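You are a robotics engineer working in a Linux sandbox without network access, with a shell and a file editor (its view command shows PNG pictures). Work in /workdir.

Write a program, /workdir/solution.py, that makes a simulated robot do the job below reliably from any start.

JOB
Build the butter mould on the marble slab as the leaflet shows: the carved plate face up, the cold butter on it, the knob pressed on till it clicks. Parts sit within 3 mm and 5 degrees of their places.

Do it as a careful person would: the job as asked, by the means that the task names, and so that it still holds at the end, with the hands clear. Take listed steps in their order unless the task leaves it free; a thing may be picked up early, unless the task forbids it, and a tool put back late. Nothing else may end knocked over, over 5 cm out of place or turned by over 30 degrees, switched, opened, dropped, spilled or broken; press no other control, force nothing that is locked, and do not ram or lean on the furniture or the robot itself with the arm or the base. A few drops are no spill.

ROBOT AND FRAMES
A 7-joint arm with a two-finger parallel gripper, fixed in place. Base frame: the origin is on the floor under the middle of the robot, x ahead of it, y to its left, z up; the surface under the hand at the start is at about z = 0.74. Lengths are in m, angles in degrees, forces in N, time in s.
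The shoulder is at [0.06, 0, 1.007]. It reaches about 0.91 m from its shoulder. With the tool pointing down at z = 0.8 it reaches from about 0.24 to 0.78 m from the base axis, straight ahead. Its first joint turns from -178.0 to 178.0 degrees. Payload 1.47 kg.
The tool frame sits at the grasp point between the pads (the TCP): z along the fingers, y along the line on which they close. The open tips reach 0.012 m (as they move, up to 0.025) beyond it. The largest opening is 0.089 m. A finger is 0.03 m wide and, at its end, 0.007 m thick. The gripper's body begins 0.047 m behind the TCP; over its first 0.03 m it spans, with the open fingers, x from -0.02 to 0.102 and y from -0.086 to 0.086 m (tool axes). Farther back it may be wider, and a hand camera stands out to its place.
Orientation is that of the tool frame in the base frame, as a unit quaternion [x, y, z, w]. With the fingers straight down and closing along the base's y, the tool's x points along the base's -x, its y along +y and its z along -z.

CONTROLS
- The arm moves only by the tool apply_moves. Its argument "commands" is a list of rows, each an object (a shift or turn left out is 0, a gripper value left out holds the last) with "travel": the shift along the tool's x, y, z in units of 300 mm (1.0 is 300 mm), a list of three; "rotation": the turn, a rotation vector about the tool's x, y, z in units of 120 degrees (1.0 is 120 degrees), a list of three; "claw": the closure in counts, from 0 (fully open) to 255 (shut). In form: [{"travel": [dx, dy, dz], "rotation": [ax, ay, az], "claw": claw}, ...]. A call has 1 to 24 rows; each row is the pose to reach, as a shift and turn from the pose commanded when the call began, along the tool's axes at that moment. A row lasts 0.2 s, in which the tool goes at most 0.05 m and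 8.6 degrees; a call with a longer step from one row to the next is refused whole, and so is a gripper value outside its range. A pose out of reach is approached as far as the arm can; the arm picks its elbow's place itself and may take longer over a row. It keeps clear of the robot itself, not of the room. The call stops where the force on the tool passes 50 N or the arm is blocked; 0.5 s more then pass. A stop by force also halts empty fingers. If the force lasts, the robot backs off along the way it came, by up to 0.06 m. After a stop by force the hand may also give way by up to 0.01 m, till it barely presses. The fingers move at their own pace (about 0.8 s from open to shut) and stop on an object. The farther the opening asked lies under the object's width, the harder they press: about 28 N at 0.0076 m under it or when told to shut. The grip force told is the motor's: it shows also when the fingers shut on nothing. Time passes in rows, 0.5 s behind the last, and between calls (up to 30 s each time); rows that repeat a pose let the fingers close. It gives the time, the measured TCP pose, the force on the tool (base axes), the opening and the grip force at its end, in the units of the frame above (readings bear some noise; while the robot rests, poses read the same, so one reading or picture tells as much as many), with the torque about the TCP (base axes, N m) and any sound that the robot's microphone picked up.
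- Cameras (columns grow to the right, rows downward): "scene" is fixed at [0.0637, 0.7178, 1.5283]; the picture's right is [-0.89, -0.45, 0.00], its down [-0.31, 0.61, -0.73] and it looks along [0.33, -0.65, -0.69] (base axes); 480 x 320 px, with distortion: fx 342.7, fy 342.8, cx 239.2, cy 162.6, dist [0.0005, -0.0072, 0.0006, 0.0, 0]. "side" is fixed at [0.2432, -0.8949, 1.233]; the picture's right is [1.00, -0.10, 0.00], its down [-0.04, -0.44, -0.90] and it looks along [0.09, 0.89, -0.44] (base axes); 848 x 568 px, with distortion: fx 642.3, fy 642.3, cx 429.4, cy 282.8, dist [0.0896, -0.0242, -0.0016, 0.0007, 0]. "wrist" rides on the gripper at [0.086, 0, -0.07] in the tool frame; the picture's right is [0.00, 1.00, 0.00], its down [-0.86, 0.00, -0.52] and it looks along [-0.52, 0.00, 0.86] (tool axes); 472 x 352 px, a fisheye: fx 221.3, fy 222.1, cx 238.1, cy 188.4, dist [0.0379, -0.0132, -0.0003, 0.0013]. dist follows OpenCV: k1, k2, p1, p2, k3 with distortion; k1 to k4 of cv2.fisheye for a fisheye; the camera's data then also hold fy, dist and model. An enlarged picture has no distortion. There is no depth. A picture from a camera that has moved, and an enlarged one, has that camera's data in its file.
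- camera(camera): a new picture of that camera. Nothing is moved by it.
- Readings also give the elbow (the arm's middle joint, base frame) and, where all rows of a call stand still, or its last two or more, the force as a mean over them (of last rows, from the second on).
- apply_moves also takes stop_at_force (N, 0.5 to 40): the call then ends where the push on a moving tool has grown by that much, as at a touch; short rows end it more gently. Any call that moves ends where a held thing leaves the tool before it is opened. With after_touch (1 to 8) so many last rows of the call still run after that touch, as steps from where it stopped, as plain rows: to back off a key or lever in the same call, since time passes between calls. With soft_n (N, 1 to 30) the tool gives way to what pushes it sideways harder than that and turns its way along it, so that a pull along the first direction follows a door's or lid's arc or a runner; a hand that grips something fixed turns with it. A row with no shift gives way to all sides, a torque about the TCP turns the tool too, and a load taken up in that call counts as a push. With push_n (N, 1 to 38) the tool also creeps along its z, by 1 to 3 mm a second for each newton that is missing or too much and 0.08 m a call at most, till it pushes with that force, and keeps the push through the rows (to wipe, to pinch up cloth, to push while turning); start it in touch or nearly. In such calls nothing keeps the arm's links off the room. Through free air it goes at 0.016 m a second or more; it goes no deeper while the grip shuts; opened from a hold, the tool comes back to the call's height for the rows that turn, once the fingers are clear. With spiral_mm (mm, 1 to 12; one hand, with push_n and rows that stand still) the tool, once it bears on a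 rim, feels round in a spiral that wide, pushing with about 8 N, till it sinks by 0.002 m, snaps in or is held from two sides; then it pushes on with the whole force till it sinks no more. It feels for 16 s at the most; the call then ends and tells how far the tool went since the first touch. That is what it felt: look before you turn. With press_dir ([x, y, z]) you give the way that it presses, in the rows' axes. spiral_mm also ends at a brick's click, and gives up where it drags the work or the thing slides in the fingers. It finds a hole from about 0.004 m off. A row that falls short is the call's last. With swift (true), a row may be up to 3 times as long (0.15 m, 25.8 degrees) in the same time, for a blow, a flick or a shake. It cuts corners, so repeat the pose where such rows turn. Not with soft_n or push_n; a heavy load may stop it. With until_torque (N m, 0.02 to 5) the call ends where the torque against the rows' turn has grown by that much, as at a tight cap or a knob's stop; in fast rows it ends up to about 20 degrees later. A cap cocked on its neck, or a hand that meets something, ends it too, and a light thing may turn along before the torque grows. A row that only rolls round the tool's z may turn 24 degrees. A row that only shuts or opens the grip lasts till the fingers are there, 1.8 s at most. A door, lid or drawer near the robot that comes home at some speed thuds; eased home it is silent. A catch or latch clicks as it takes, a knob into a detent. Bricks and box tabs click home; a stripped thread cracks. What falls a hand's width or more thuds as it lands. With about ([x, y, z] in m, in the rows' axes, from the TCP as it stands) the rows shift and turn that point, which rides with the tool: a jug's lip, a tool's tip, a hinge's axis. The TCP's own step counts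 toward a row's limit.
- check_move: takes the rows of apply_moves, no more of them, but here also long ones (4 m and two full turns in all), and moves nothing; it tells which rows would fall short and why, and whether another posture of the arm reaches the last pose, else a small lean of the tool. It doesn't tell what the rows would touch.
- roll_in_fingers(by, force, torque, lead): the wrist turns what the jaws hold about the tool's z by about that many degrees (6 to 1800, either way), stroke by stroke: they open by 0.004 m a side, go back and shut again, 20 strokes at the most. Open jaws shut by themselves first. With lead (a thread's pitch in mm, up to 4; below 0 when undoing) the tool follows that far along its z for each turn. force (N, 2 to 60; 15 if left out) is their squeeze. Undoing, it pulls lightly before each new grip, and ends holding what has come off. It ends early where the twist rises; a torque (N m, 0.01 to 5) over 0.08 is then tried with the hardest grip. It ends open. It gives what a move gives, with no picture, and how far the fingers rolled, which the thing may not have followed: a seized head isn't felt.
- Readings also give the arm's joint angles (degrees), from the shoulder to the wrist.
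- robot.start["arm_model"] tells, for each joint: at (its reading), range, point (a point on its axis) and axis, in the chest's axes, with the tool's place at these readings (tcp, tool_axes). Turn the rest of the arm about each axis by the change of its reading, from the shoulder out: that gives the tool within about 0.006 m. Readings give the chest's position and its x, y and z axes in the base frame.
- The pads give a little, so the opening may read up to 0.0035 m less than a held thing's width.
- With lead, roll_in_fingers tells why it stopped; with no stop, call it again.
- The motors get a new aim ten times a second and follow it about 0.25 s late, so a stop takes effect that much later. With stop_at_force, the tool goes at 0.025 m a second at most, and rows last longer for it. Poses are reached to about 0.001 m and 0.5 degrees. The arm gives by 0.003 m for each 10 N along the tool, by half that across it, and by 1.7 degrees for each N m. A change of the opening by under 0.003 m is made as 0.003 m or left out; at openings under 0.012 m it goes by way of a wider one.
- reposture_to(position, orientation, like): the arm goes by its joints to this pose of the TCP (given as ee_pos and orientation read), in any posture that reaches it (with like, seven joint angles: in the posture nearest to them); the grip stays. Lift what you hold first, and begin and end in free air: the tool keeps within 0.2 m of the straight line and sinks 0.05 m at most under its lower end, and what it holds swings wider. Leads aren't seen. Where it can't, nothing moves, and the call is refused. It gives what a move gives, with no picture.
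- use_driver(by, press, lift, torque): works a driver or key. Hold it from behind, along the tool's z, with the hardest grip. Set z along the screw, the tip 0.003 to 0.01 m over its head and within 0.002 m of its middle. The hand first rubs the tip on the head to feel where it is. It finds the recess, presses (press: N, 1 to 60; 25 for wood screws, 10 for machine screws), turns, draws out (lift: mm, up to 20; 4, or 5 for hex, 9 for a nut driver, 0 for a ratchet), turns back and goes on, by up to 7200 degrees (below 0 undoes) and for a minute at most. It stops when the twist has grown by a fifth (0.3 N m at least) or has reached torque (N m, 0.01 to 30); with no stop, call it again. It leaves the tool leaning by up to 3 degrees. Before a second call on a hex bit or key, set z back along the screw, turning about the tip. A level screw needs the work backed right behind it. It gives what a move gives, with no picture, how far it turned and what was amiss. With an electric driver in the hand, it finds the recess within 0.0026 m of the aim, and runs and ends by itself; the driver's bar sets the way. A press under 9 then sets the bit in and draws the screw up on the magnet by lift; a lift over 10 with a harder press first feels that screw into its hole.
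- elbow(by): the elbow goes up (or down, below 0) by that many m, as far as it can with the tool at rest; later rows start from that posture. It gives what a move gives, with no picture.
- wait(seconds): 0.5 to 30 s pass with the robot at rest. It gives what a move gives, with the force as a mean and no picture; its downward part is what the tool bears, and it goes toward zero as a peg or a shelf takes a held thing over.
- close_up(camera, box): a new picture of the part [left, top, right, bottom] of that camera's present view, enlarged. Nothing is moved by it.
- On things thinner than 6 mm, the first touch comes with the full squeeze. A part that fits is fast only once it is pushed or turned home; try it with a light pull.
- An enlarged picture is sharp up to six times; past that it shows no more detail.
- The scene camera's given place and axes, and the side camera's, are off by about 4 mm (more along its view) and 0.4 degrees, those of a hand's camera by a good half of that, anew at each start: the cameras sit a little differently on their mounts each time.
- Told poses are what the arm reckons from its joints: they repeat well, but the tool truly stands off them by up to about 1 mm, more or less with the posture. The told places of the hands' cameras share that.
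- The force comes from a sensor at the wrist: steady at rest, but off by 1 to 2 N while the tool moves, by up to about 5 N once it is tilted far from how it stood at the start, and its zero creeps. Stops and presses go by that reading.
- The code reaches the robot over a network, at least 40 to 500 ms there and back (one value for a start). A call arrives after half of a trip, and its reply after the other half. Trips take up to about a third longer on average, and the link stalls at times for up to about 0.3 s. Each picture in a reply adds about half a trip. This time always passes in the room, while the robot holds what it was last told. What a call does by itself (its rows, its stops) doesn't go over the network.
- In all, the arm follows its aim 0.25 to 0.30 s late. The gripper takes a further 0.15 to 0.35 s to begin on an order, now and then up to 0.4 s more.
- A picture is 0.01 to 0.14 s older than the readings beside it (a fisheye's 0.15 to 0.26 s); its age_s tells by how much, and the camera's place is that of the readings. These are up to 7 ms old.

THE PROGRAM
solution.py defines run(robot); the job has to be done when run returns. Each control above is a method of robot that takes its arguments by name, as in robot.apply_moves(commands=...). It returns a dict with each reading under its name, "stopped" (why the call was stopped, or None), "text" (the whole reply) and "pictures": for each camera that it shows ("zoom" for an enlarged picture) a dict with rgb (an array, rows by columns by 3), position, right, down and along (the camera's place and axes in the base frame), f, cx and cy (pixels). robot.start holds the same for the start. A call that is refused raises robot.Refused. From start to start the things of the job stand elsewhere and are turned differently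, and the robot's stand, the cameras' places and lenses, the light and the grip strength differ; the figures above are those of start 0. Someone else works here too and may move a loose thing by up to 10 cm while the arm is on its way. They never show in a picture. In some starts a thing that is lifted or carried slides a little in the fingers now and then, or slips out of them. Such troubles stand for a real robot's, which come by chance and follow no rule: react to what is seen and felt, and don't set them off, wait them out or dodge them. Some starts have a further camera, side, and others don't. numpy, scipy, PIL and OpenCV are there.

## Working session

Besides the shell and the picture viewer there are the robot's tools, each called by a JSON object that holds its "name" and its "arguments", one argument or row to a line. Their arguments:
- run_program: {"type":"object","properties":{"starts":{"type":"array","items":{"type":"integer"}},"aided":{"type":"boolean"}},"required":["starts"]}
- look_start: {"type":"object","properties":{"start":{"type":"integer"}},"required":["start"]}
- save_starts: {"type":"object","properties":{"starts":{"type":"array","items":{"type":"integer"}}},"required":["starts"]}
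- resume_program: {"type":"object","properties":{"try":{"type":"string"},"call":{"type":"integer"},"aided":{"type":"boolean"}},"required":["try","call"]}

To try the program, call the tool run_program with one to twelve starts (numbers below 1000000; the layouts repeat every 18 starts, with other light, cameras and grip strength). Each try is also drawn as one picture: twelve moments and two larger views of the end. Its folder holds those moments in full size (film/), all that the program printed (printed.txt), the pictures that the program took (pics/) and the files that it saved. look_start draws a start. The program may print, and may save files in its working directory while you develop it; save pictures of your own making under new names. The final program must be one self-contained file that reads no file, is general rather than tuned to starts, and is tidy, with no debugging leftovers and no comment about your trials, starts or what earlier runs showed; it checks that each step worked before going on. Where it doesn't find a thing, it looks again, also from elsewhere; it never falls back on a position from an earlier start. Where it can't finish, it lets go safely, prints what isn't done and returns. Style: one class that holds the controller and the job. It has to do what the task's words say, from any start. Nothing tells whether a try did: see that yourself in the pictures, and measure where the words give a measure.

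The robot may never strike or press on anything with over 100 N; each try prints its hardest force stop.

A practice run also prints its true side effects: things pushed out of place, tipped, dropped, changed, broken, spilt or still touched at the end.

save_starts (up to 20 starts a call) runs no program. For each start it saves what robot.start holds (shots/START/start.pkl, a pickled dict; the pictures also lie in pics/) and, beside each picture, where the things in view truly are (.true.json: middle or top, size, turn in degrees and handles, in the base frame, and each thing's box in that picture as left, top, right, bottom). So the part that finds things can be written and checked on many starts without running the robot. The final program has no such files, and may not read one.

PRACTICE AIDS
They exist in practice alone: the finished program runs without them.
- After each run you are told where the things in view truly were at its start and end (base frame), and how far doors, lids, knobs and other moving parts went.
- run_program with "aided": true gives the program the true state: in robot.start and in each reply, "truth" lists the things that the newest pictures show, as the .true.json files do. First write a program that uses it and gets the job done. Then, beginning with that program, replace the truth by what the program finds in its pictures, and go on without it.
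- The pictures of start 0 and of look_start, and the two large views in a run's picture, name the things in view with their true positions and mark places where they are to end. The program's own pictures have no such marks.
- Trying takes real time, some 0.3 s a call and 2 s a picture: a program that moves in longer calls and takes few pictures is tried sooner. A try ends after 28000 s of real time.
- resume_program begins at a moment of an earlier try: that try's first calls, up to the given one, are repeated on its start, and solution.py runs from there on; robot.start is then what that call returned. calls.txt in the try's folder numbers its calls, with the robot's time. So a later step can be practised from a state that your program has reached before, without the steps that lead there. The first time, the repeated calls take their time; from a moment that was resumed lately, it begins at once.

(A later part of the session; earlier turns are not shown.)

```bash
cd /workdir && cat ed.py build.py && cat src/b_geom.py
```

```text
import glob
def sub(old, new, count=1):
    hits=[f for f in sorted(glob.glob('/workdir/src/*.py')) if old in open(f).read()]
    assert len(hits)==1, (hits, old)
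    s=open(hits[0]).read(); assert count!=1 or s.count(old)==1, (s.count(old), old)
    open(hits[0],'w').write(s.replace(old,new))
def cut(a,b,new):
    hits=[f for f in sorted(glob.glob('/workdir/src/*.py')) if a in open(f).read()]
    assert len(hits)==1, (hits, a)
    s=open(hits[0]).read(); i=s.index(a); j=s.index(b,i+1) if b else len(s)
    open(hits[0],'w').write(s[:i]+new+s[j:])
import glob,sys,re,pickle,base64
src=''.join(open(f).read() for f in sorted(glob.glob('/workdir/src/[a-y]_*.py')))
a=sys.argv
if 'final' in a: src=''.join(l for l in src.splitlines(True) if '#DBG' not in l)
else: src+=open('/workdir/src/z_dev.py').read()
if 'resume' in a:
    run,call=a[a.index('resume')+1:][:2]; d=glob.glob(f'/workdir/runs/{run}*')[0]
    n,name,blob=[s for s in pickle.load(open(d+'/states.pkl','rb')) if s[0]==int(call) and s[1] in('advance','recover')][0]
    start=dict(pickle.load(open(d+'/tap.pkl','rb'))[0][2]); start['lens']={k:v for k,v in start.pop('pictures')['wrist'].items() if k!='rgb'}; start.pop('truth',None)
    src+=f"RESUME = {base64.b64encode(pickle.dumps((name,blob,start)))!r}\n"; print('resume',name)
if 'inject' in a: src+=open(a[a.index('inject')+1]).read()
compile(src,'s','exec'); open('/workdir/solution.py','w').write(src); print(len(src.splitlines()),'lines')
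    # ------------------------------------------------------------------ poses

    @staticmethod
    def pose(shift=(0, 0, 0), turn=(0, 0, 0)):
        """A pose from a shift (m) and a rotation vector (rad)."""
        pose = np.eye(4)
        pose[:3, :3] = cv2.Rodrigues(np.array(turn, float))[0]
        pose[:3, 3] = shift
        return pose

    @staticmethod
    def between(start, end):
        """The shift and rotation vector from one pose to another, in the axes of the first."""
        step = np.linalg.inv(start) @ end
        return np.r_[step[:3, 3], Rotation.from_matrix(step[:3, :3]).as_rotvec()]

    @staticmethod
    def apply(pose, points):
        return np.asarray(points) @ pose[:3, :3].T + pose[:3, 3]

    @staticmethod
    def unit(vectors):
        return vectors / (np.linalg.norm(vectors, axis=-1, keepdims=True) + 1e-12)

    @staticmethod
    def yaw(pose):
        return np.arctan2(-pose[0, 1], pose[1, 1])

    @staticmethod
    def lean(pose):
        return np.arccos(np.clip(pose[2, 2], -1, 1))

    @staticmethod
    def wrapped(angle):
        return (angle + np.pi) % (2 * np.pi) - np.pi

    @staticmethod
    def raised(pose, height):
        pose = pose.copy()
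        pose[2, 3] += height
        return pose

    @staticmethod
    def thing(kind, pose):
        return SimpleNamespace(kind=kind, pose=pose)

    def hand_pose(self, position, yaw, tilt=0.0):
        """Fingers down, the camera's side towards yaw, the tips swung that way by tilt."""
        return (self.pose(position, (0, 0, yaw)) @ self.pose(turn=(np.pi, 0, 0))
                @ self.pose(turn=(0, tilt, 0)))

    # ------------------------------------------------------------------ models
    # An edge sample is a row: the point on the axis of the edge's rounding, the tangent, the
    # normals of its two faces, the rounding's radius, and its weights as outline and as crease.

    def edge(self, start, end, first, second, radius=0.0, crease=1.0, spacing=4.0):
        start, end, first, second = (np.array(v, float) for v in (start, end, first, second))
        length = np.linalg.norm(end - start)
        count = max(2, int(round(length / spacing)))
        margin = min(radius + 0.5, 0.25 * length)
        tangent = (end - start) / length
        along = margin + (np.arange(count) + 0.5) / count * (length - 2 * margin)
        inset = radius * (first + second) / (1 + first @ second)
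        return [[*(start + s * tangent - inset), *tangent, *first, *second, radius, 1.0, crease]
                for s in along]

    def prism(self, outline, bottom, top, radius, crease=1.0, spacing=4.0):
        """The edges of an upright prism with an anticlockwise outline."""
        rows = []
        for before, start, end in zip(np.roll(outline, 1, 0), outline, np.roll(outline, -1, 0)):
            incoming, outgoing = self.unit(start - before), self.unit(end - start)
            outward = (outgoing[1], -outgoing[0], 0)
            rows += self.edge((*start, top), (*end, top), outward, (0, 0, 1), radius, crease, spacing)
            rows += self.edge((*start, bottom), (*end, bottom), outward, (0, 0, -1), radius,
                              crease, 2 * spacing)
            if incoming[0] * outgoing[1] - incoming[1] * outgoing[0] > 0:
                rows += self.edge((*start, bottom), (*start, top), (incoming[1], -incoming[0], 0),
                                  outward, radius, 0.5 * crease, 1.5 * spacing)
        return rows

    def ring(self, centre, ring_radius, first, second, radius=0.0, crease=1.0, count=12):
        """A level circular edge; its faces' normals are given as slopes in degrees."""
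        rows = []
        for angle in (np.arange(count) + 0.5) * 2 * np.pi / count:
            out = np.array([np.cos(angle), np.sin(angle), 0])
            normals = [out * np.cos(s * DEG) + (0, 0, np.sin(s * DEG)) for s in (first, second)]
            rows.append([*(centre + ring_radius * out), -out[1], out[0], 0, *normals[0],
                         *normals[1], radius, 1.0, crease])
        return rows

    def shaft(self, x, y, bottom, top, radius, count=5):
        """The outline of an upright cylinder."""
        return [[x, y, z, 0, 0, 1, a, 0, 0, 0, b, 0, radius, 1.0, 0.0]
                for a, b in itertools.product((-1, 1), repeat=2)
                for z in bottom + (np.arange(count) + 0.5) / count * (top - bottom)]

    def pin(self, x, y, bottom, height, radius):
        shoulder = bottom + height - 2.0
        return (self.shaft(x, y, bottom, shoulder, radius, int(height / 2))
                + self.ring((x, y, bottom), radius, -90, 0)
                + self.ring((x, y, shoulder), radius, 0, 37, crease=0.0)
                + self.ring((x, y, bottom + height), radius - 1.5, 37, 90, crease=0.0))

    def build_model(self, kind, squash=0.0):
        """Edge samples, and boxes (lowest and highest corner): those that fill the thing, its bulk
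        that holds it, and the core over which the pads can close."""
        length, width, height = size = np.subtract(SIZE[kind], squash)
        x, y = length / 2, width / 2
        outline = np.array([(-x, -y), (x, -y), (x, y), (-x, y)])
        boxes = [((-x, -y, 0), (x, y, height))]
        bulk = list(boxes)
        if kind == "side":
            near, far = GROOVE_X - GROOVE_WIDTH / 2, GROOVE_X + GROOVE_WIDTH / 2
            floor = GROOVE_DEPTH - y
            notches = [point for a, b in ((-far, -near), (near, far))
                       for point in ((a, -y), (a, floor), (b, floor), (b, -y))]
            rows = self.prism(np.vstack([outline[:1], notches, outline[1:]]), 0, height, 0.0)
            for hole in (-HOLE_X, HOLE_X):
                rows += self.ring((hole, 0, height), HOLE_RADIUS, 90, 90)
            boxes = [((-x, floor, 0), (x, y, height))]
            boxes += [((a, -y, 0), (b, y, height)) for a, b in ((-x, -far), (-near, near), (far, x))]
        elif kind == "slab":
            rows = self.prism(outline, 0, height, 2.5, 0.2, 10.0)
            for a, b in itertools.product((-PIN_X, PIN_X), (-PIN_Y, PIN_Y)):
                rows += self.pin(a, b, height, PIN_HEIGHT, 3.0)
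                bulk.append(((a - 3, b - 3, 0), (a + 3, b + 3, height + PIN_HEIGHT)))
        elif kind == "staple":
            rows = self.prism(outline, STAPLE_LEG, height, 1.5, 0.3, 2.5)
            boxes, bulk = [((-x, -y, STAPLE_LEG), (x, y, height))], [((-x, -y, STAPLE_LEG), (x, y, height))]
            for leg in (-PIN_Y, PIN_Y):
                rows += self.shaft(leg, 0, 2, STAPLE_LEG, 3.0)
                boxes.append(((leg - 2, -2, 0), (leg + 2, 2, STAPLE_LEG)))
                bulk.append(((leg - 3, -3, 0), (leg + 3, 3, STAPLE_LEG)))
        elif kind == "knob":
            rows = (self.ring((0, 0, 28.5), 11.5, 0, 90, 5.5, 0.0, 36)
                    + self.ring((0, 0, 22.5), 12.5, -90, 0, 4.5, 0.0, 36)
                    + self.shaft(0, 0, 22.5, 28.5, 17.0, 3) + self.shaft(0, 0, 0, 11, 11.0)
                    + self.ring((0, 0, 0), 11, -90, 0, count=16))
            rim = [(17.5 * np.cos(angle * DEG), 17.5 * np.sin(angle * DEG)) for angle in range(15, 90, 15)]
            boxes = [((-7, -7, 0), (7, 7, 33))] + [((-a, -b, 20.5), (a, b, 31)) for a, b in rim]
        elif kind == "leaflet":
            corners = np.array([(-x, -y, 5), (x, -y, 5), (x, LEAFLET_RUN - y, height),
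                                (-x, LEAFLET_RUN - y, height)])
            face = self.unit(np.array([0, 5 - height, LEAFLET_RUN]))
            rows = [row for a, b in zip(corners, np.roll(corners, -1, 0))
                    for row in self.edge(a, b, face, face, spacing=12.0)]
            boxes = [((-x, LEAFLET_RUN * k / 16 - y, 0), (x, y, height * k / 16)) for k in range(1, 16)]
            bulk = [((-x - 5, LEAFLET_RUN * (k - 1.5) / 16 - y, 0), (x + 5, y, 5 + height * k / 16))
                    for k in range(1, 17)]
        else:
            radius, crease = {"butter": (3.0, 0.3), "rest": (2.0, 0.3)}.get(kind, (0.4, 1.0))
            rows = self.prism(outline, 0, height, radius, crease, 3.0)
            if kind == "block":
                rows += self.pin(0, 0, height, STUD_HEIGHT, 3.5)
                bulk.append(((-3.5, -3.5, 0), (3.5, 3.5, height + STUD_HEIGHT)))
        rows = np.array(rows, float)
        core = ((-6, -6, 19), (6, 6, 31)) if kind == "knob" else bulk[0]
        return SimpleNamespace(
            points=rows[:, :3] * MM, tangents=rows[:, 3:6], first=rows[:, 6:9], second=rows[:, 9:12],
            radii=rows[:, 12] * MM, outline=rows[:, 13], crease=rows[:, 14],
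            boxes=np.array(boxes, float) * MM, bulk=np.array(bulk, float) * MM,
            core=np.array(core, float) * MM, size=size * MM)

    def build_mould(self):
        """One model of the slab with the parts on it, in the slab's frame."""
        members = [(self.models["slab"], np.eye(4))]
        members += [(self.models[part.kind], part.seat) for part in self.built]
        mould = SimpleNamespace(size=self.models["slab"].size, core=self.models["slab"].core)
        mould.points = np.vstack([self.apply(seat, model.points) for model, seat in members])
        for name in ("tangents", "first", "second"):
            setattr(mould, name, np.vstack([getattr(model, name) @ seat[:3, :3].T for model, seat in members]))
        for name in ("radii", "outline", "crease"):
            setattr(mould, name, np.concatenate([getattr(model, name) for model, _ in members]))
        for name in ("boxes", "bulk"):
            setattr(mould, name, np.vstack([np.sort(self.apply(seat, getattr(model, name)), axis=1)
                                            for model, seat in members]))
        self.models["mould"] = mould

    @staticmethod
    def tip_depth(opening):
        """How far the fingertips reach beyond the TCP; the fingers swing on 55 mm links."""
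        return np.sqrt(0.055 ** 2 - (opening / 2 - 0.009) ** 2) - 0.0298

    def hand_boxes(self, opening):
        """Boxes in the tool frame that hold the fingers and the gripper's body."""
        tip, half = self.tip_depth(opening) / MM, opening / 2 / MM
        finger = [((-15.5, half, tip - 14), (15.5, half + 8, tip)),
                  ((-16, half, tip - 30), (16, half + 11, tip - 14)),
                  ((-16, half, tip - 42), (16, half + 18, tip - 30)),
                  ((-17, half, tip - 56), (17, half + 33, tip - 42)),
                  ((-20, min(half, 10), -100), (20, max(half + 42, 62), tip - 56))]
        mirrored = [((a[0], -b[1], a[2]), (b[0], -a[1], b[2])) for a, b in finger]
        return np.array(finger + mirrored + [((-38, -55, -150), (38, 55, -47))]) * MM

    @staticmethod
    def skin(boxes, spacing):
        """Points on the faces of boxes."""
        points = []
        for low, high in boxes:
            axes = [np.linspace(a, b, 2 + int((b - a) / spacing)) for a, b in zip(low, high)]
            grid = np.stack(np.meshgrid(*axes), axis=-1).reshape(-1, 3)
            points.append(grid[(np.isclose(grid, low) | np.isclose(grid, high)).any(1)])
        return np.vstack(points)

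    def corners(self, thing):
        """The corners of the boxes of a thing's bulk, in the base frame."""
        return self.apply(thing.pose, [list(itertools.product(*box.T)) for box in self.models[thing.kind].bulk])

    def middle(self, thing):
        return self.apply(thing.pose, self.models[thing.kind].size * UP / 2)

    def turned(self, thing, turn):
        """The pose of a thing after a turn about its own axes through its core."""
        pivot = self.models[thing.kind].core.mean(0)
        return thing.pose @ self.pose(pivot, turn) @ self.pose(-pivot)

    def laid(self, kind, face, place, yaw):
        """The pose of a part that lies on the counter on one of its faces."""
        part = self.thing(kind, self.pose(turn=yaw * UP) @ self.pose(turn=np.multiply(face, DEG)))
        part.pose[:3, 3] = *(place - self.middle(part))[:2], TABLE_Z - self.corners(part)[..., 2].min()
        return part.pose

    def hand_points(self, opening):
        """Points in the tool frame on the fingers, and points on the rest of the hand."""
        key = round(opening / MM)
        if key not in self.hand_skins:
            boxes = self.hand_boxes(key * MM)
            body = np.array([((-20, -50, -77), (104, 50, -47)), ((-42, -62, -150), (108, 62, -77)),
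                             ((-60, -60, -320), (60, 60, -150))]) * MM
            self.hand_skins[key] = (self.skin(boxes[[0, 1, 2, 3, 5, 6, 7, 8]], 6 * MM),
                                    np.vstack([self.skin([*boxes[[4, 9]], body[0]], 13 * MM),
                                               self.skin(body[1:], 23 * MM)]))
        return self.hand_skins[key]

    def gap(self, points, things):
        """The least distance from points in the base frame to things; below 0 inside one."""
        least = 0.1
        for thing in things:
            boxes = self.models[thing.kind].bulk
            local = self.apply(np.linalg.inv(thing.pose), points)
            local = local[((local > boxes[:, 0].min(0) - least) & (local < boxes[:, 1].max(0) + least)).all(1)]
            if len(local):
                beyond = np.maximum(boxes[:, 0] - local[:, None], local[:, None] - boxes[:, 1])
                distance = np.linalg.norm(np.maximum(beyond, 0), axis=-1) + np.minimum(beyond.max(-1), 0)
                least = min(least, distance.min())
                if least <= 0:
                    break
        return least
```

```bash
cd /workdir && cat src/c_vision.py
```

```text
    # ------------------------------------------------------------------ pictures

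    @staticmethod
    def swatches(picture):
        """Colours from all over a picture, but for the darkest."""
        colours = picture["rgb"][::3, ::3].reshape(-1, 3).astype(np.float32)
        return colours[colours[:, 1] >= min(40, np.median(colours[:, 1]))]

    @staticmethod
    def tints(colours):
        """Log red/green and log green/blue."""
        return -np.diff(np.log(colours + 4))

    def greenest(self, picture):
        """The colour of the counter in a picture of the whole workplace, whatever the camera's cast."""
        colours = self.swatches(picture)
        greenness = self.tints(colours) @ (-1, 0.7)
        return np.median(colours[greenness > np.percentile(greenness, 90) - 0.06], axis=0)

    def make_view(self, picture, counter_colour):
        """A picture with its camera, the hand as it stood, and colours against the counter's."""
        rgb = picture["rgb"].astype(np.float32)
        told = np.eye(4)
        axes = np.array([picture[name] for name in ("right", "down", "along")]).T
        told[:3, :3] = Rotation.from_matrix(axes).as_matrix()
        told[:3, 3] = picture["position"]
        red, green, blue = cv2.split(np.log((rgb + 4) / (counter_colour + 4)).astype(np.float32))
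        colours = cv2.merge([red - green, green - blue, green])
        red, green, blue = cv2.split(np.log(rgb / counter_colour + 0.5).astype(np.float32))
        features = cv2.merge([2.5 * (red - green), 1.5 * (green - blue), (red + green + blue) / 3])
        return SimpleNamespace(picture=picture, told=told, tool=self.tool, opening=self.opening,
                               colours=colours, features=features)

    def camera_pose(self, view):
        return view.told @ self.mount_fix

    @staticmethod
    def pixels(lens, points):
        """Pixels of points that are given in the camera's frame."""
        off_axis = np.hypot(points[..., 0], points[..., 1]) + 1e-12
        angle = np.arctan2(off_axis, points[..., 2])
        if lens.get("model") == "fisheye":
            radius = angle * np.polyval([*lens["dist"][::-1], 1], angle ** 2)
        else:
            radius = np.tan(np.minimum(angle, 1.5))
        scale = radius / off_axis
        return np.stack([lens["cx"] + lens["f"] * scale * points[..., 0],
                         lens["cy"] + lens.get("fy", lens["f"]) * scale * points[..., 1]], axis=-1)

    def project(self, view, points):
        """Pixels of points in the base frame, and which of them lie in the picture."""
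        local = self.apply(np.linalg.inv(self.camera_pose(view)), points)
        pixels = self.pixels(view.picture, local)
        rows, columns = view.features.shape[:2]
        inside = ((self.unit(local)[..., 2] > 0.5) & (pixels > 2).all(-1)
                  & (pixels < (columns - 3, rows - 3)).all(-1))
        return pixels.astype(np.float32), inside

    def hidden(self, points, eye, pose, boxes, grow):
        """Which points lie behind the boxes of a thing, seen from the eye."""
        inverse = np.linalg.inv(pose)
        eye = self.apply(inverse, eye)
        rays = (self.apply(inverse, points) - eye)[:, None] + 1e-12
        low, high = (boxes[:, 0] - grow - eye) / rays, (boxes[:, 1] + grow - eye) / rays
        enter, leave = np.minimum(low, high).max(-1), np.maximum(low, high).min(-1)
        return ((enter < leave) & (leave > 0) & (enter < 0.995)).any(-1)

    def in_sight(self, view, points, others):
        """Which points neither the hand nor the other things cover."""
        eye = self.camera_pose(view)[:3, 3]
        seen = ~self.hidden(points, eye, view.tool, self.hand_boxes(view.opening), 1.5 * MM)
        for other in others:
            seen &= ~self.hidden(points, eye, other.pose, self.models[other.kind].boxes, 0.0)
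        return seen

    # ------------------------------------------------------------------ fitting

    def edge_profiles(self, kind, pose, view, others, reach):
        """The edge strength across each visible edge sample, within reach (m) of it.

        Also gives how a shift and turn of the thing, and of the camera on its mount,
        move each sample across its edge, and the size of a pixel there.
        """
        model, camera = self.models[kind], self.camera_pose(view)
        to_eye = self.unit(self.apply(np.linalg.inv(pose), camera[:3, 3]) - model.points)
        facing = np.stack([(model.first * to_eye).sum(1), (model.second * to_eye).sum(1)])
        both = facing.min(0) > 0
        middle = self.unit(model.first + model.second)
        grazing = self.unit(np.cross(model.tangents, to_eye))
        grazing *= np.sign((grazing * middle).sum(1))[:, None]
        local = model.points + model.radii[:, None] * np.where(both[:, None], middle, grazing)
        weights = np.where(both, model.crease, model.outline) * (facing.max(0) > 0)
        weights *= np.abs((model.tangents * to_eye).sum(1)) < 0.985
        points = self.apply(pose, local)
        keep = np.flatnonzero((weights > 0) & self.project(view, points)[1])
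        keep = keep[self.in_sight(view, points[keep], others)
                    & ~self.hidden(points[keep], camera[:3, 3], pose, model.boxes, -1.0 * MM)]
        if len(keep) == 0:
            return None
        local, relative = local[keep], np.linalg.inv(camera) @ pose
        seen = self.apply(relative, local)
        pixels = self.pixels(view.picture, seen)
        slope = np.stack([self.pixels(view.picture, seen + 1e-5 * axis) - pixels
                          for axis in np.eye(3)], axis=-1) / 1e-5
        along = self.unit(np.einsum("nij,nj->ni", slope, model.tangents[keep] @ relative[:3, :3].T))
        across = along[:, ::-1] * (1, -1)
        normal = np.einsum("ni,nij->nj", across, slope)
        pixel = 1 / np.linalg.norm(normal, axis=1)
        normal = self.unit(normal)
        own = normal @ relative[:3, :3]
        jacobian = np.hstack([own, np.cross(local - model.core.mean(0), own), -normal, -np.cross(seen, normal)])

        offsets = np.arange(-STEPS - 1, STEPS + 2) * reach / STEPS
        blur = max(0.6, 0.8 * reach / STEPS / np.median(pixel))
        image = cv2.GaussianBlur(view.features, (0, 0), blur)
        line = pixels[:, None] + across[:, None] * (offsets / pixel[:, None])[..., None]
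        profile = sum(cv2.remap(image, (line + tap * along[:, None]).astype(np.float32), None,
                                cv2.INTER_CUBIC, borderMode=cv2.BORDER_REPLICATE)
                      for tap in (-1.5, 0, 1.5)) / 3
        gradient = np.linalg.norm(profile[:, 2:] - profile[:, :-2], axis=-1)
        contrast = gradient * (pixel * np.hypot(blur, 0.8) * 1.25 * STEPS / reach)[:, None]
        return contrast, jacobian, weights[keep], pixel

    def gather(self, kind, pose, views, others, reach):
        found = [self.edge_profiles(kind, pose, view, others, reach) for view in views]
        found = [f for f in found if f is not None]
        return [np.concatenate(column) for column in zip(*found)] if found else None

    @staticmethod
    def nearest_edges(contrast, reach, width):
        """The offset (m) and strength of the best edge of each profile, nearer ones preferred."""
        left, centre, right = contrast[:, :-2], contrast[:, 1:-1], contrast[:, 2:]
        steps = np.arange(-STEPS + 1, STEPS)
        strength = np.where((centre >= left) & (centre > right), centre / (centre + 0.15), 0)
        best = (strength * np.exp(-0.5 * (steps * reach / STEPS / width[:, None]) ** 2)).argmax(1)
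        rows = np.arange(len(best))
        left, centre, right = left[rows, best], centre[rows, best], right[rows, best]
        fraction = np.clip(0.5 * (right - left) / (2 * centre - left - right + 1e-9), -0.5, 0.5)
        return (steps[best] + fraction) * reach / STEPS, strength[rows, best]

    def fit(self, kind, guess, views, spread, others=(), reach=5 * MM, fit_mount=False):
        """The pose near a guess that best explains the edges in the views.

        spread tells how far the guess's core may be off, along and about its axes (mm and degrees).
        The result's support is the share of the visible edges that the pictures show, and its
        merit their number, less those that are not shown.
        """
        def moved(pose, step):
            return pose @ core @ self.pose(step[:3], step[3:6]) @ np.linalg.inv(core)

        spread, core = np.array(spread) * np.repeat([MM, DEG], 3), self.pose(self.models[kind].core.mean(0))
        lever = self.models[kind].size[[2, 0, 0]] / 2
        limit = np.minimum(2 * spread, np.r_[[reach] * 3, 0.8 * reach / lever])
        pose, result = guess, SimpleNamespace(kind=kind, pose=guess, support=0.0, merit=0.0, samples=0)
        found = self.gather(kind, pose, views, others, 1.5 * reach)
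        if found is None:
            return result
        contrast, jacobian, weights, pixel = found
        some = np.arange(0, len(weights), 1 + len(weights) // 500)
        merit = weights[some, None] * contrast[some] / (contrast[some] + 0.15)
        step = np.zeros(6)
        for scale in (1.0, 0.4, 0.15):
            trials = step + self.trials * limit * scale
            columns = np.rint(trials @ jacobian[some, :6].T * STEPS / (1.5 * reach)).astype(int)
            score = merit[np.arange(len(some)), np.clip(columns + STEPS, 0, 2 * STEPS)].mean(1)
            step = trials[(score - 0.004 * ((trials / spread) ** 2).sum(1)).argmax()]
        pose = moved(pose, step)

        grain = max(np.median(pixel), 0.15 * MM)
        for window in (max(0.3 * reach, 2 * grain), max(0.15 * reach, 1.5 * grain),
                       1.5 * grain, 1.5 * grain):
            found = self.gather(kind, pose, views, others, 3 * window)
            if found is None:
                return result
            contrast, jacobian, weights, pixel = found
            width = window * np.maximum(pixel, 0.15 * MM) / grain
            offsets, strength = self.nearest_edges(contrast, 3 * window, width)
            free = 12 if fit_mount else 6
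            prior = np.r_[spread, MOUNT_SPREAD][:free] ** -2.0
            away = np.r_[self.between(guess @ core, pose @ core), self.between(np.eye(4), self.mount_fix)][:free]
            jacobian, step = jacobian[:, :free], np.zeros(free)
            for _ in range(4):
                misses = (offsets - jacobian @ step) / (0.6 * width)
                trust = weights * strength ** 2 / (1 + misses ** 2) ** 2 / (2 * pixel + 0.3 * MM) ** 2
                step = np.linalg.solve(jacobian.T * trust @ jacobian + np.diag(prior),
                                       jacobian.T @ (trust * offsets) - prior * away)
            pose = moved(pose, step)
            if fit_mount:
                self.mount_fix = self.mount_fix @ self.pose(step[6:9], step[9:])
        misses = (offsets - jacobian @ step) / (0.6 * pixel + 0.35 * MM)
        shown = np.clip((strength - 0.2) / 0.3, 0, 1) * np.exp(-0.5 * misses ** 2)
        result.pose, result.samples = pose, len(weights)
        result.support = float(weights @ shown / (weights.sum() + 5))
        result.merit = float(weights @ (shown - 0.4))
        return result

    def best_fit(self, kind, guesses, views, spread, others=(), reach=5 * MM):
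        """The best of the fits near several guesses, refined; the first guess is the likeliest."""
        fits = [self.fit(kind, guess, views, spread, others, reach) for guess in guesses]
        best = max(fits, key=lambda fit: fit.support + 0.03 * (fit is fits[0]))
        return self.fit(kind, best.pose, views, spread, others, 2 * MM)

    # ------------------------------------------------------------------ finding things

    def likeness(self, colours, kind):
        """How well colours suit a thing's top face, from 0 to 1.

        A bright face may be overexposed, brass may glare, and butter may cover the tile.
        """
        def near(colour, tolerance):
            white = np.log((255 + 4) / (self.counter_colour + 4))
            red, green, blue = np.minimum(np.add((colour[0], 0, -colour[1]), colour[2]), white)
            misses = [(((colours - each) / tolerance) ** 2).sum(-1)
                      for each in (colour, (red - green, green - blue, green))]
            return np.exp(-0.5 * np.minimum(*misses))

        if kind == "staple":
            return np.maximum(near(COLOUR[kind], (0.12, 0.25, 0.5)), near(GLARE, (0.08, 0.25, 0.2)))
        suits = near(COLOUR[kind], (0.11, 0.14, 0.33))
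        return np.maximum(suits, 0.6 * near(COLOUR["butter"], (0.11, 0.2, 0.5))) if kind == "tile" else suits

    def evidence(self, views, grid, judge):
        """The mean over the views of a judgement of the colour at each point of a grid."""
        total, seen = np.zeros(grid.shape[:2]), np.zeros(grid.shape[:2])
        coarse = grid[::4, ::4]
        for view in views:
            pixels, inside = self.project(view, grid)
            free = self.in_sight(view, coarse.reshape(-1, 3), ()).reshape(coarse.shape[:2])
            inside &= np.kron(free, np.ones((4, 4), bool))[:grid.shape[0], :grid.shape[1]]
            total += inside * judge(cv2.remap(view.colours, pixels, None, cv2.INTER_LINEAR))
            seen += inside
        return (total / (seen + 0.2)).astype(np.float32)

    @staticmethod
    def grid(low, high, cell, height):
        xs, ys = np.arange(low[0], high[0], cell), np.arange(low[1], high[1], cell)
        return np.stack([*np.meshgrid(xs, ys), np.full((len(ys), len(xs)), TABLE_Z + height)], -1)

    def find_counter(self, views):
        """The outline of the counter's green top, as far as the views show it."""
        grid = self.grid((-1.1, -1.1), (1.1, 1.1), 0.01, 0.0)
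        green = self.evidence(views, grid, lambda c: (np.abs(c) < (0.09, 0.14, 0.7)).all(-1)) > 0.45
        _, labels, stats, _ = cv2.connectedComponentsWithStats(
            cv2.morphologyEx(green.astype(np.uint8), cv2.MORPH_OPEN, np.ones((3, 3), np.uint8)))
        if len(stats) < 2:
            raise RuntimeError("the counter is not in view")
        areas = stats[1:, cv2.CC_STAT_AREA]
        points = grid[np.isin(labels, 1 + np.flatnonzero(areas > 0.2 * areas.max()))][:, :2]
        return cv2.convexHull(points.astype(np.float32))[:, 0]

    def on_counter(self, points, margin=0.0):
        sides = self.unit(np.roll(self.counter, -1, 0) - self.counter)
        inward = sides[:, ::-1] * (-1, 1)
        return (points[..., :2] @ inward.T - (self.counter * inward).sum(1)).min(-1) > margin

    def candidates(self, kind, views, low, high, count, known):
        """Poses between two corners on the counter where the views show a fitting top face."""
        length, width, height = self.models[kind].size
        cell = 4 * MM if length > 0.2 else 2 * MM
        if kind == "leaflet":
            width, height = 0.03, 0.02
        grid = self.grid(low, high, cell, height)
        evidence = self.evidence(views, grid, lambda colours: self.likeness(colours, kind))
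        free = self.on_counter(grid)
        for other in known:
            if other.kind != "tile" and (kind, other.kind) != ("tile", "butter"):
                local = np.abs(self.apply(np.linalg.inv(other.pose), grid))
                free &= (local[..., :2] > self.models[other.kind].size[:2] / 2).any(-1)
        evidence *= free & (np.linalg.norm(grid[..., :2] - self.shoulder[:2], axis=-1) < FARTHEST)

        border = 4 * cell
        half = int((np.hypot(length, width) / 2 + 2 * border) / cell)
        across, up = np.meshgrid(*[np.arange(-half, half + 1) * cell] * 2)
        yaws = np.arange(0, 360 if kind == "leaflet" else 180, 4 if length > 0.15 else 6) * DEG
        scores = []
        for yaw in yaws[:1] if kind == "knob" else yaws:
            x, y = across * np.cos(yaw) + up * np.sin(yaw), up * np.cos(yaw) - across * np.sin(yaw)
            outside = np.maximum(np.abs(x) - length / 2, np.abs(y) - width / 2)
            if kind == "knob":
                outside = np.hypot(x, y) - length / 2
            face, rim = outside < 0, (outside > 0) & (outside < border)
            if kind == "leaflet":
                rim &= y < width / 2
            ends = rim & (np.abs(x) > length / 2) & (np.abs(y) < width / 2)
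            kernel = face / face.sum() - 0.6 * rim / rim.sum() - 0.3 * ends / max(ends.sum(), 1)
            scores.append(cv2.filter2D(evidence, -1, kernel.astype(np.float32),
                                       borderType=cv2.BORDER_CONSTANT))
        best, best_yaw = np.max(scores, axis=0), yaws[np.argmax(scores, axis=0)]
        poses = []
        while len(poses) < count and best.max() > 0.08:
            row, column = np.unravel_index(best.argmax(), best.shape)
            pose = self.pose((*grid[row, column, :2], TABLE_Z), (0, 0, best_yaw[row, column]))
            local = self.apply(np.linalg.inv(pose), grid)
            best[(np.abs(local[..., 0]) < length / 2 + cell) & (np.abs(local[..., 1]) < width / 2 + 3 * cell)] = 0
            if kind == "leaflet":
                pose = pose @ self.pose((0, (self.models[kind].size[1] - width) / 2, 0))
            poses.append(pose)
        return poses

    def face_colours(self, thing, views, others):
        """The colours at spots on a thing's top face: views by spots by channels."""
        size = self.models[thing.kind].size
        spots = np.array([(x, y, 1) for x in np.linspace(-0.33, 0.33, 15)
                          for y in np.linspace(-0.22, 0.22, 7)]) * size
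        if thing.kind == "leaflet":
            spots = np.array([(x, -0.5 + z * LEAFLET_RUN * MM / size[1], z + 0.02) for x in np.linspace(-0.48, 0.48, 15)
                              for z in np.linspace(0.02, 0.1, 7)]) * size
        spots, colours = self.apply(thing.pose, spots), []
        for view in views:
            pixels, inside = self.project(view, spots)
            inside &= self.in_sight(view, spots, others)
            if inside.mean() > 0.5:
                seen = cv2.remap(view.colours, pixels[None], None, cv2.INTER_LINEAR)[0]
                colours.append(np.where(inside[:, None], seen, np.nan))
        return np.array(colours).reshape(-1, len(spots), 3)

    @staticmethod
    def carved(colours):
        return np.nanmean(np.abs(np.diff(colours[..., 2].reshape(-1, 15, 7), axis=1))) > 0.08

    def rate(self, thing, views, others):
        """How surely a fitted thing is there, by its edges, its colour and the plate's carving."""
        colours = self.face_colours(thing, views, others)
        if len(colours) == 0:
            return 0.0
        suits = np.percentile(np.nanmean(self.likeness(colours, thing.kind), axis=1), 70)
        rating = thing.support * min(1.0, suits / 0.45)
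        if thing.kind in ("plate", "rest"):
            rating *= 1.0 if self.carved(colours) == (thing.kind == "plate") else 0.4
        return rating

    def spread(self, thing):
        """How far a loose thing's pose may be off: little in height, and in lean where it lies flat."""
        upward = thing.pose[2, :3] ** 2
        turns = 0.3 + 7.7 * upward if upward.max() > np.cos(1.5 * DEG) ** 2 else 6 + 2 * upward
        return np.r_[10 - 9.5 * upward, turns[:2], 0.1 if thing.kind == "knob" else turns[2]]

    def fit_upright(self, kind, guess, views, others=(), reach=5 * MM):
        """Fits and rates a thing that stands on the counter, or partly on another thing."""
        spread, guesses = self.spread(self.thing(kind, guess)), [guess]
        spread[2:5] = (4, 6, 6) if kind in PROPPED else (1.5, 0.3, 0.3)
        if kind == "side":
            guesses.append(guess @ self.pose(turn=np.pi * UP))
        elif kind == "tile":
            corner = (SIZE[kind][0] - SIZE[kind][1]) / 2 * MM
            guesses += [guess @ self.pose((x, y, 0), 90 * DEG * UP)
                        for x, y in itertools.product((-corner, corner), repeat=2)]
        thing = max((self.fit(kind, g, views, spread, others, reach) for g in guesses), key=lambda fit: fit.support)
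        thing.rating = self.rate(thing, views, others)
        return thing

    def overlap(self, thing, other):
        """Whether two things would take up the same room."""
        shares = np.array(list(itertools.product((0.15, 0.33, 0.5, 0.67, 0.85), (0.3, 0.5, 0.7), (0.5, 0.8))))
        for a, b in ((thing, other), (other, thing)):
            if a.kind != "leaflet":
                low, high = self.models[a.kind].bulk[0]
                local = self.apply(np.linalg.inv(b.pose) @ a.pose, low + shares * (high - low))
                boxes = self.models[b.kind].boxes
                if ((local[:, None] > boxes[:, 0]) & (local[:, None] < boxes[:, 1])).all(-1).any():
                    return True
        return False

    def detect(self, wanted, views, low, high, known=()):
        """The best-rated things of the wanted kinds and numbers between two corners."""
        def choose(least):
            chosen = []
            for thing in sorted(fits, key=lambda f: -f.rating):
                if (thing.rating > least
                        and sum(c.kind == thing.kind for c in chosen) < wanted[thing.kind]
                        and not any(self.overlap(thing, other) for other in [*chosen, *known])):
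                    chosen.append(thing)
            return chosen

        fits = []
        for kind, count in wanted.items():
            sure = [*known, *choose(SURE_RATING if kind != "staple" else MIN_RATING)]
            reach = 12 * MM if kind == "leaflet" else 5 * MM
            for guess in self.candidates(kind, views, low, high, 2 * count + 2, sure):
                apart = [other for other in sure if other.kind != "tile"]
                thing = self.fit_upright(kind, guess, views, apart, reach)
                fits.append(self.fit_upright(kind, thing.pose, views, apart, 0.6 * reach))
        self.all_fits = fits  #DBG
        return choose(MIN_RATING)
```

```bash
cd /workdir && cat src/f_find.py; cat src/z_dev.py
```

```text
    # ------------------------------------------------------------------ finding lost things

    def members(self):
        return [self.thing(part.kind, self.mould.pose @ part.seat) for part in self.built]

    def traces(self, views, low, high, cell):
        """What the views show of unknown things in the room over a patch of the counter.

        For each cell, by layer, row and column: how well the views agree on a warm colour that no
        known thing accounts for, and a 3 x 3 matrix that rates the direction of an edge through it.
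        """
        layers = np.arange(0, SEARCH_HEIGHT, cell)
        size = self.grid(low, high, cell, 0.0).shape[1::-1]
        traces = np.zeros((len(layers), size[1], size[0], 10), np.float32)
        ground = self.grid(low - 0.2, high + 0.2, cell / 2, 0.0)
        coarse, slab = ground[1::3, 1::3], self.thing("slab", self.mould.pose)
        known = [thing for thing in self.things + self.members() if thing.kind != "tile"]

        def spread_out(mask):
            return cv2.resize(mask.reshape(coarse.shape[:2]).astype(np.float32), ground.shape[1::-1])

        for view in views:
            eye, points = self.camera_pose(view)[:3, 3], coarse.reshape(-1, 3)
            pixels, inside = self.project(view, ground)
            inside = inside * spread_out(self.in_sight(view, points, ()))
            behind = [self.hidden(points, eye, thing.pose, self.models[thing.kind].bulk, 2.5 * MM)
                      for thing in [slab, *known]]
            warmth = cv2.remap(view.colours, pixels, None, cv2.INTER_LINEAR)[..., :2].sum(-1)
            claim = np.interp(warmth, (0.1, 0.24, 0.38), (-2.5, 0, 1)) * inside
            claim *= spread_out(self.on_counter(points, 0.01) & ~np.any(behind[1:], axis=0))
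            low_claim = np.maximum(claim, -2.5 * spread_out(~behind[0]))

            features = cv2.remap(view.features, pixels, None, cv2.INTER_LINEAR)
            level = np.stack([cv2.Sobel(features, -1, *order) / 4 for order in ((1, 0), (0, 1))], axis=-1)
            rising = np.einsum("rcki,rci->rck", level, (ground - eye)[..., :2] / (eye[2] - TABLE_Z))
            normals = np.concatenate([level, rising[..., None]], axis=-1).astype(np.float32)
            strength = (normals ** 2).sum((-1, -2))[..., None, None]
            edges = (strength * np.eye(3) - 3 * normals.swapaxes(-1, -2) @ normals) / (strength + 0.15 ** 2)
            edges = cv2.GaussianBlur(edges.reshape(*inside.shape, 9) * inside[..., None], (0, 0), 1.3)

            images = [np.dstack([first, edges]).astype(np.float32) for first in (low_claim, claim)]
            for layer, height in zip(traces, layers):
                scale = (eye[2] - TABLE_Z) / (eye[2] - TABLE_Z - height)
                corner = (eye[:2] + (low[:2] - eye[:2]) * scale - ground[0, 0, :2]) / (cell / 2)
                image = images[int(height > SIZE["slab"][2] * MM)]
                layer += cv2.warpAffine(image, np.c_[2 * scale * np.eye(2), corner], size,
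                                        flags=cv2.INTER_LINEAR | cv2.WARP_INVERSE_MAP) / len(views)

        places = np.stack([self.grid(low, high, cell, height) for height in layers])
        for thing in self.obstacles():
            local = self.apply(np.linalg.inv(thing.pose), places)
            for first, last in self.models[thing.kind].boxes:
                traces[((local > first) & (local < last)).all(-1), 0] = -2
        return traces

    def likely_poses(self, lost, views, spot):
        """Poses in any attitude round a spot in which a lost part suits the traces, the best first."""
        model, cell, low = self.models[lost.kind], 3 * MM, np.r_[spot[:2] - SEARCH_REACH, TABLE_Z]
        traces = self.traces(views, low, spot + SEARCH_REACH, cell)
        traces = np.pad(traces, ((1, 1), (1, 1), (1, 1), (0, 0)))
        traces[0, ..., 0] = -2
        middle = model.size * UP / 2
        body = self.skin(model.boxes + [[2 * MM], [-2 * MM]], 4 * MM)
        body = self.random.choice(body, 70) - middle
        edges = self.random.choice(np.flatnonzero(model.radii < 4 * MM), 90)

        def sample(channels, points, places, turns):
            cells = np.rint((places[:, None] + points @ turns.swapaxes(1, 2) - low) / cell).astype(int) + 1
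            cells = np.clip(cells[..., ::-1], 0, np.subtract(traces.shape[:3], 1))
            return traces[cells[..., 0], cells[..., 1], cells[..., 2], channels]

        def score(places, turns):
            tangents = model.tangents[edges] @ turns.swapaxes(1, 2)
            matrices = sample(slice(1, None), model.points[edges] - middle, places, turns)
            matrices = matrices.reshape(len(places), -1, 3, 3)
            lines = np.maximum(np.einsum("npi,npij,npj->np", tangents, matrices, tangents), 0)
            return sample(0, body, places, turns).mean(1) + 3 * lines.mean(1)

        cells = np.argwhere(traces[..., 0] > -0.1)
        places = low + (cells[:, ::-1] - 1) * cell
        nearness = np.exp(-0.5 * (np.linalg.norm(places - self.middle(lost), axis=1) / 0.05) ** 2)
        chances = np.maximum(traces[(*cells.T, 0)], 0) ** 3 + 0.005 * nearness + 1e-6
        count, kept = 30000, 400
        places = self.random.choice(places, count, p=chances / chances.sum())
        turns = (Rotation.from_rotvec(self.random.normal(size=(count, 3)) * self.random.choice((0, 0.3, 2), (count, 1)))
                 * Rotation.from_rotvec(self.random.uniform(-np.pi, np.pi, (count, 1)) * UP)
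                 * Rotation.from_rotvec(self.random.choice(FACES, count) * DEG)).as_matrix()
        scores = np.concatenate([score(places[k:k + 3000], turns[k:k + 3000]) for k in range(0, count, 3000)])
        best = scores.argsort()[-kept:]
        places, turns, scores = places[best], turns[best], scores[best]
        levers = np.array([np.delete(model.size, axis).max() / 2 for axis in range(3)])
        for step in np.geomspace(0.012, 0.002, 300):
            change = self.random.normal(size=(2, kept, 3)) * step * (self.random.random((2, kept, 3)) < 0.4)
            new_places = places + (turns @ change[0, ..., None])[..., 0]
            new_turns = turns @ Rotation.from_rotvec(change[1] / levers).as_matrix()
            new_scores = score(new_places, new_turns)
            better = new_scores > scores - step
            places[better], turns[better], scores[better] = new_places[better], new_turns[better], new_scores[better]

        poses, shapes = [], []
        for index in scores.argsort()[::-1]:
            shape = np.r_[places[index], (np.abs(turns[index]) * model.size / 2).ravel()]
            if len(poses) < 8 and all(np.abs(shape - other).max() > 6 * MM for other in shapes):
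                turn = Rotation.from_matrix(turns[index]).as_rotvec()
                poses.append(self.pose(places[index], turn) @ self.pose(-middle))
                shapes.append(shape)
        return poses

    def strays(self, views):
        """The spots on the counter where the views show most of things that are not known."""
        cell, low, high = 8 * MM, self.counter.min(0), self.counter.max(0)
        warm = np.maximum(self.traces(views, low, high, cell)[:8, ..., 0], 0).sum(0)
        grid, warm, spots = self.grid(low, high, cell, 0.02), cv2.GaussianBlur(warm, (0, 0), 1.5), []
        warm *= self.on_counter(grid) & (np.linalg.norm((grid - self.shoulder)[..., :2], axis=-1) < FARTHEST)
        while len(spots) < 3 and warm.max() > 0.05:
            spots.append(grid.reshape(-1, 3)[warm.argmax()])
            warm[np.linalg.norm(grid - spots[-1], axis=-1) < 0.1] = 0
        return spots

    def fit_anyhow(self, thing, views):
        """The best fit above the counter near a thing's pose, or near one that takes up much the same room."""
        def fit(guess, reach):
            fitted = self.fit(kind, guess, views, (8, 8, 8, 10, 10, 0.1 if kind == "knob" else 10), others, reach)
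            if self.apply(fitted.pose, self.models[kind].points)[:, 2].min() < TABLE_Z - 6 * MM:
                fitted.support, fitted.merit = 0.0, -np.inf
            return fitted

        kind, others = thing.kind, [other for other in self.obstacles() if other.kind != "tile"]
        turns = {"side": [180 * UP], "staple": np.outer((90, 180, 270), ALONG), "block": [180 * ALONG]}.get(kind, [])
        guesses = [thing.pose] + [self.turned(thing, turn * DEG) for turn in turns]
        if kind == "knob":
            attitudes = [(0, 0), (0, 180)] + [(yaw, 75) for yaw in range(0, 360, 30)]
            guesses += [self.pose(self.middle(thing), yaw * DEG * UP) @ self.pose(turn=(0, lean * DEG, 0))
                        @ self.pose(-self.models[kind].size * UP / 2) for yaw, lean in attitudes]
        return fit(max((fit(guess, 7 * MM) for guess in guesses), key=lambda fitted: fitted.merit).pose, 3 * MM)

    def attitude(self, thing, lost, views):
        """Of the poses that look alike, the one that a lost part has most likely come to."""
        kind = thing.kind
        if kind == "knob":
            towards = UP if abs(thing.pose[2, 2]) < 0.95 else np.cross(UP, thing.pose[:3, 3])
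            x, y = towards @ thing.pose[:3, :2]
            return thing.pose @ self.pose(turn=np.arctan2(y, x) * UP)
        poses = [thing.pose] + [self.turned(thing, np.pi * np.eye(3)[axis]) for axis in SYMMETRY.get(kind, ())]
        thing.pose = max(poses, key=lambda pose: 3 * pose[2, 2] + pose[:3, :3].ravel() @ lost.pose[:3, :3].ravel())
        if kind == "plate" and self.lean(thing.pose) < 45 * DEG:
            colours = self.face_colours(thing, views, self.obstacles())
            if len(colours) and not self.carved(colours):
                return self.turned(thing, np.pi * ALONG)
        return thing.pose

    @staticmethod
    def sureness(fit):
        return fit.support * fit.samples / (fit.samples + 30)

    def locate(self, lost, views, spot):
        """Seeks a lost thing in views of a spot, makes sure of it from close by, and tells if it was found."""
        kind, known = lost.kind, self.obstacles()
        guesses = [lost.pose, *self.candidates(kind, views, spot - SEARCH_REACH, spot + SEARCH_REACH, 2, known),
                   *self.likely_poses(lost, views, spot)]
        fits = [self.fit_anyhow(self.thing(kind, guess), views) for guess in guesses]
        self.log("locate", kind, *[f"{fit.support:.2f}/{fit.merit:.0f}" for fit in fits])  #DBG
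        fits = [fit for fit in fits if fit.support > 0.4 and not any(self.overlap(fit, other) for other in known)]
        for _ in range(2):
            if not fits:
                break
            fits.sort(key=self.sureness, reverse=True)
            near = [np.linalg.norm(self.middle(fit) - self.middle(fits[0])) < 0.03 for fit in fits]
            close = self.circle(self.middle(fits[0]), ALL_ROUND, 0.24, fits[0]) or views
            rivals = itertools.islice(itertools.compress(fits, near), 4)
            found = max((self.fit_anyhow(fit, close) for fit in rivals), key=self.sureness)
            self.log("located", kind, found.support, found.samples, self.middle(found) / MM, found.pose[2, :3])  #DBG
            if found.support > 0.58:
                self.things.append(self.thing(kind, self.attitude(found, lost, close)))
                return True
            fits = [fit for fit, tried in zip(fits, near) if not tried and fit.support > 0.6]
        return False

    def search(self, lost, views, spot):
        """Finds a lost thing: near a spot, else wherever the counter shows something unknown."""
        def spots():
            yield self.middle(lost)
            yield from self.strays(views)
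            yield from self.strays(self.sweep(0))

        if self.locate(lost, views, spot):
            return
        if lost.kind not in ORDER:
            self.things.append(lost)
        elif not any(self.locate(lost, self.circle(other, BETWEEN, 0.3) or views, other) for other in spots()):
            raise RuntimeError(f"the {lost.kind} was not found")

    def review_things(self, views, kinds):
        """Counts the loose things of some kinds as missing that the views ought to show and do not."""
        for thing in [thing for thing in self.things if thing.kind in kinds]:
            others = [other for other in self.obstacles(thing) if other.kind != "tile"]
            fitted = self.fit(thing.kind, thing.pose, views, np.minimum(self.spread(thing), 2), others, 4 * MM)
            distance = min((np.linalg.norm(view.told[:3, 3] - thing.pose[:3, 3]) for view in views), default=1)
            self.log("  review", thing.kind, fitted.samples, fitted.support, distance)  #DBG
            if distance < 0.5 and fitted.samples > 0.25 * len(self.models[thing.kind].points) and fitted.support < 0.4:
                self.things = self.obstacles(thing, self.mould)
                self.missing.append(thing)

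    def review_mould(self, views):
        """Finds the mould again, and counts its parts as loose from the first one that is out of place."""
        spread = (5, 5, 0.3, 0.1, 0.1, 3)
        fitted = self.best_fit("mould", [self.mould.pose], views, spread, self.things)
        if fitted.support < 0.4:
            place = self.mould.pose[:3, 3]
            slabs = self.candidates("slab", views, place - 0.3, place + 0.3, 2, [])
            guesses = [slab @ self.pose(turn=np.pi * UP * (slab[:3, 0] @ self.mould.pose[:3, 0] < 0)) for slab in slabs]
            fitted = self.best_fit("mould", [self.mould.pose, *guesses], views, spread, self.things, 12 * MM)
        if fitted.support < 0.25:
            raise RuntimeError("the slab is not to be seen")
        self.mould.pose = fitted.pose
        for index, member in enumerate(self.built):
            kept = self.fit_member(member, views, self.things, (0.3, 0.3, 0.3, 0.1, 0.1, 0.1), MM)
            fitted = self.fit_member(member, views, self.things, (2, 2, 1, 1, 1, 2), 4 * MM)
            off, height = self.misfit(fitted.pose, member.slot)
            self.log("  member", member.kind, fitted.samples, kept.support, fitted.support, off, height)  #DBG
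            shifted = fitted.support > kept.support + 0.15 and (off > LEEWAY[member.kind] + 0.4 or abs(height) > 2.5)
            if fitted.samples > 60 and (shifted or max(kept.support, fitted.support) < 0.4):
                first, *later = self.members()[index:]
                self.missing.append(first)
                self.things += later
                del self.built[index:]
                self.build_mould()
                return


import pickle, time, traceback, copy, base64
class Tap:
    def __init__(s, robot):
        s.r = robot; s.start = robot.start; s.Refused = robot.Refused; s.calls = [("start", {}, s.pack(robot.start))]
    def pack(s, res):
        res = dict(res)
        res["pictures"] = {k: {**p, "rgb": cv2.imencode(".png", np.ascontiguousarray(p["rgb"]))[1]} for k, p in (res.get("pictures") or {}).items()}
        return res
    def __getattr__(s, name):
        def call(**kw):
            try:
                res = getattr(s.r, name)(**kw)
            except s.Refused as e:
                s.calls.append((name, kw, {"refused": str(e)})); raise
            s.calls.append((name, kw, s.pack(res)))
            return res
        return call
LOG, STATES = [], []
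RESUME = None
INJECT = None
def _n(self): return len(getattr(self.robot, 'calls', [0])) - 1
def _log(self, *a):
    def f(x):
        if isinstance(x, (float, np.floating)): return f"{x:.3g}"
        if isinstance(x, np.ndarray): return "[" + " ".join(f"{v:.2f}" for v in x.ravel()) + "]"
        return str(x)
    LOG.append(f"{_n(self):4d} " + " ".join(f(x) for x in a))
ButterMould.log = _log
ButterMould.mmdeg = lambda self, T: self.between(np.eye(4), T) / np.repeat([MM, DEG], 3)
KEEP = "mould built things missing held mount_fix mount counter counter_colour aim clicked tool opening chest shoulder".split()
def _snap(name):
    old = getattr(ButterMould, name)
    def new(self, *a):
        st = {k: getattr(self, k) for k in KEEP}
        st["args"] = [[v.index for v in x] if isinstance(x, list) and x and hasattr(x[0], "features") else x for x in a]
        STATES.append((_n(self), name, pickle.dumps(st)))
        return old(self, *a)
    setattr(ButterMould, name, new)
for _name in ("advance", "recover", "locate", "rearrange", "review_mould", "review_things"): _snap(_name)
_mv = ButterMould.make_view
def _make_view(self, p, c):
    v = _mv(self, p, c); v.index = _n(self); return v
ButterMould.make_view = _make_view
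def restore(b, blob):
    st = pickle.loads(blob); args = st.pop("args"); b.__dict__.update(st); b.build_mould(); return args
def run(robot):
    tap = Tap(robot); t0 = time.process_time()
    try:
        if RESUME:
            name, blob, start = pickle.loads(base64.b64decode(RESUME))
            now = robot.start; start["pictures"] = {"wrist": {**start["lens"], "rgb": np.full((352, 472, 3), 99, np.uint8)}}
            tap.start = start; b = ButterMould(tap); restore(b, blob); b.read(now)
            tap.calls[0] = ("start", {}, tap.pack(start))
            b.survey = b.recover if name == "recover" else lambda: None
        else:
            b = ButterMould(tap)
        if INJECT: INJECT(b)
        b.run()
    except Exception:
        LOG.append(traceback.format_exc()); print(traceback.format_exc()[-600:])
    finally:
        LOG.append(f"cpu {time.process_time() - t0:.0f}")
        open("log.txt", "w").write("\n".join(LOG) + "\n")
        pickle.dump(tap.calls, open("tap.pkl", "wb")); pickle.dump(STATES, open("states.pkl", "wb"))
```

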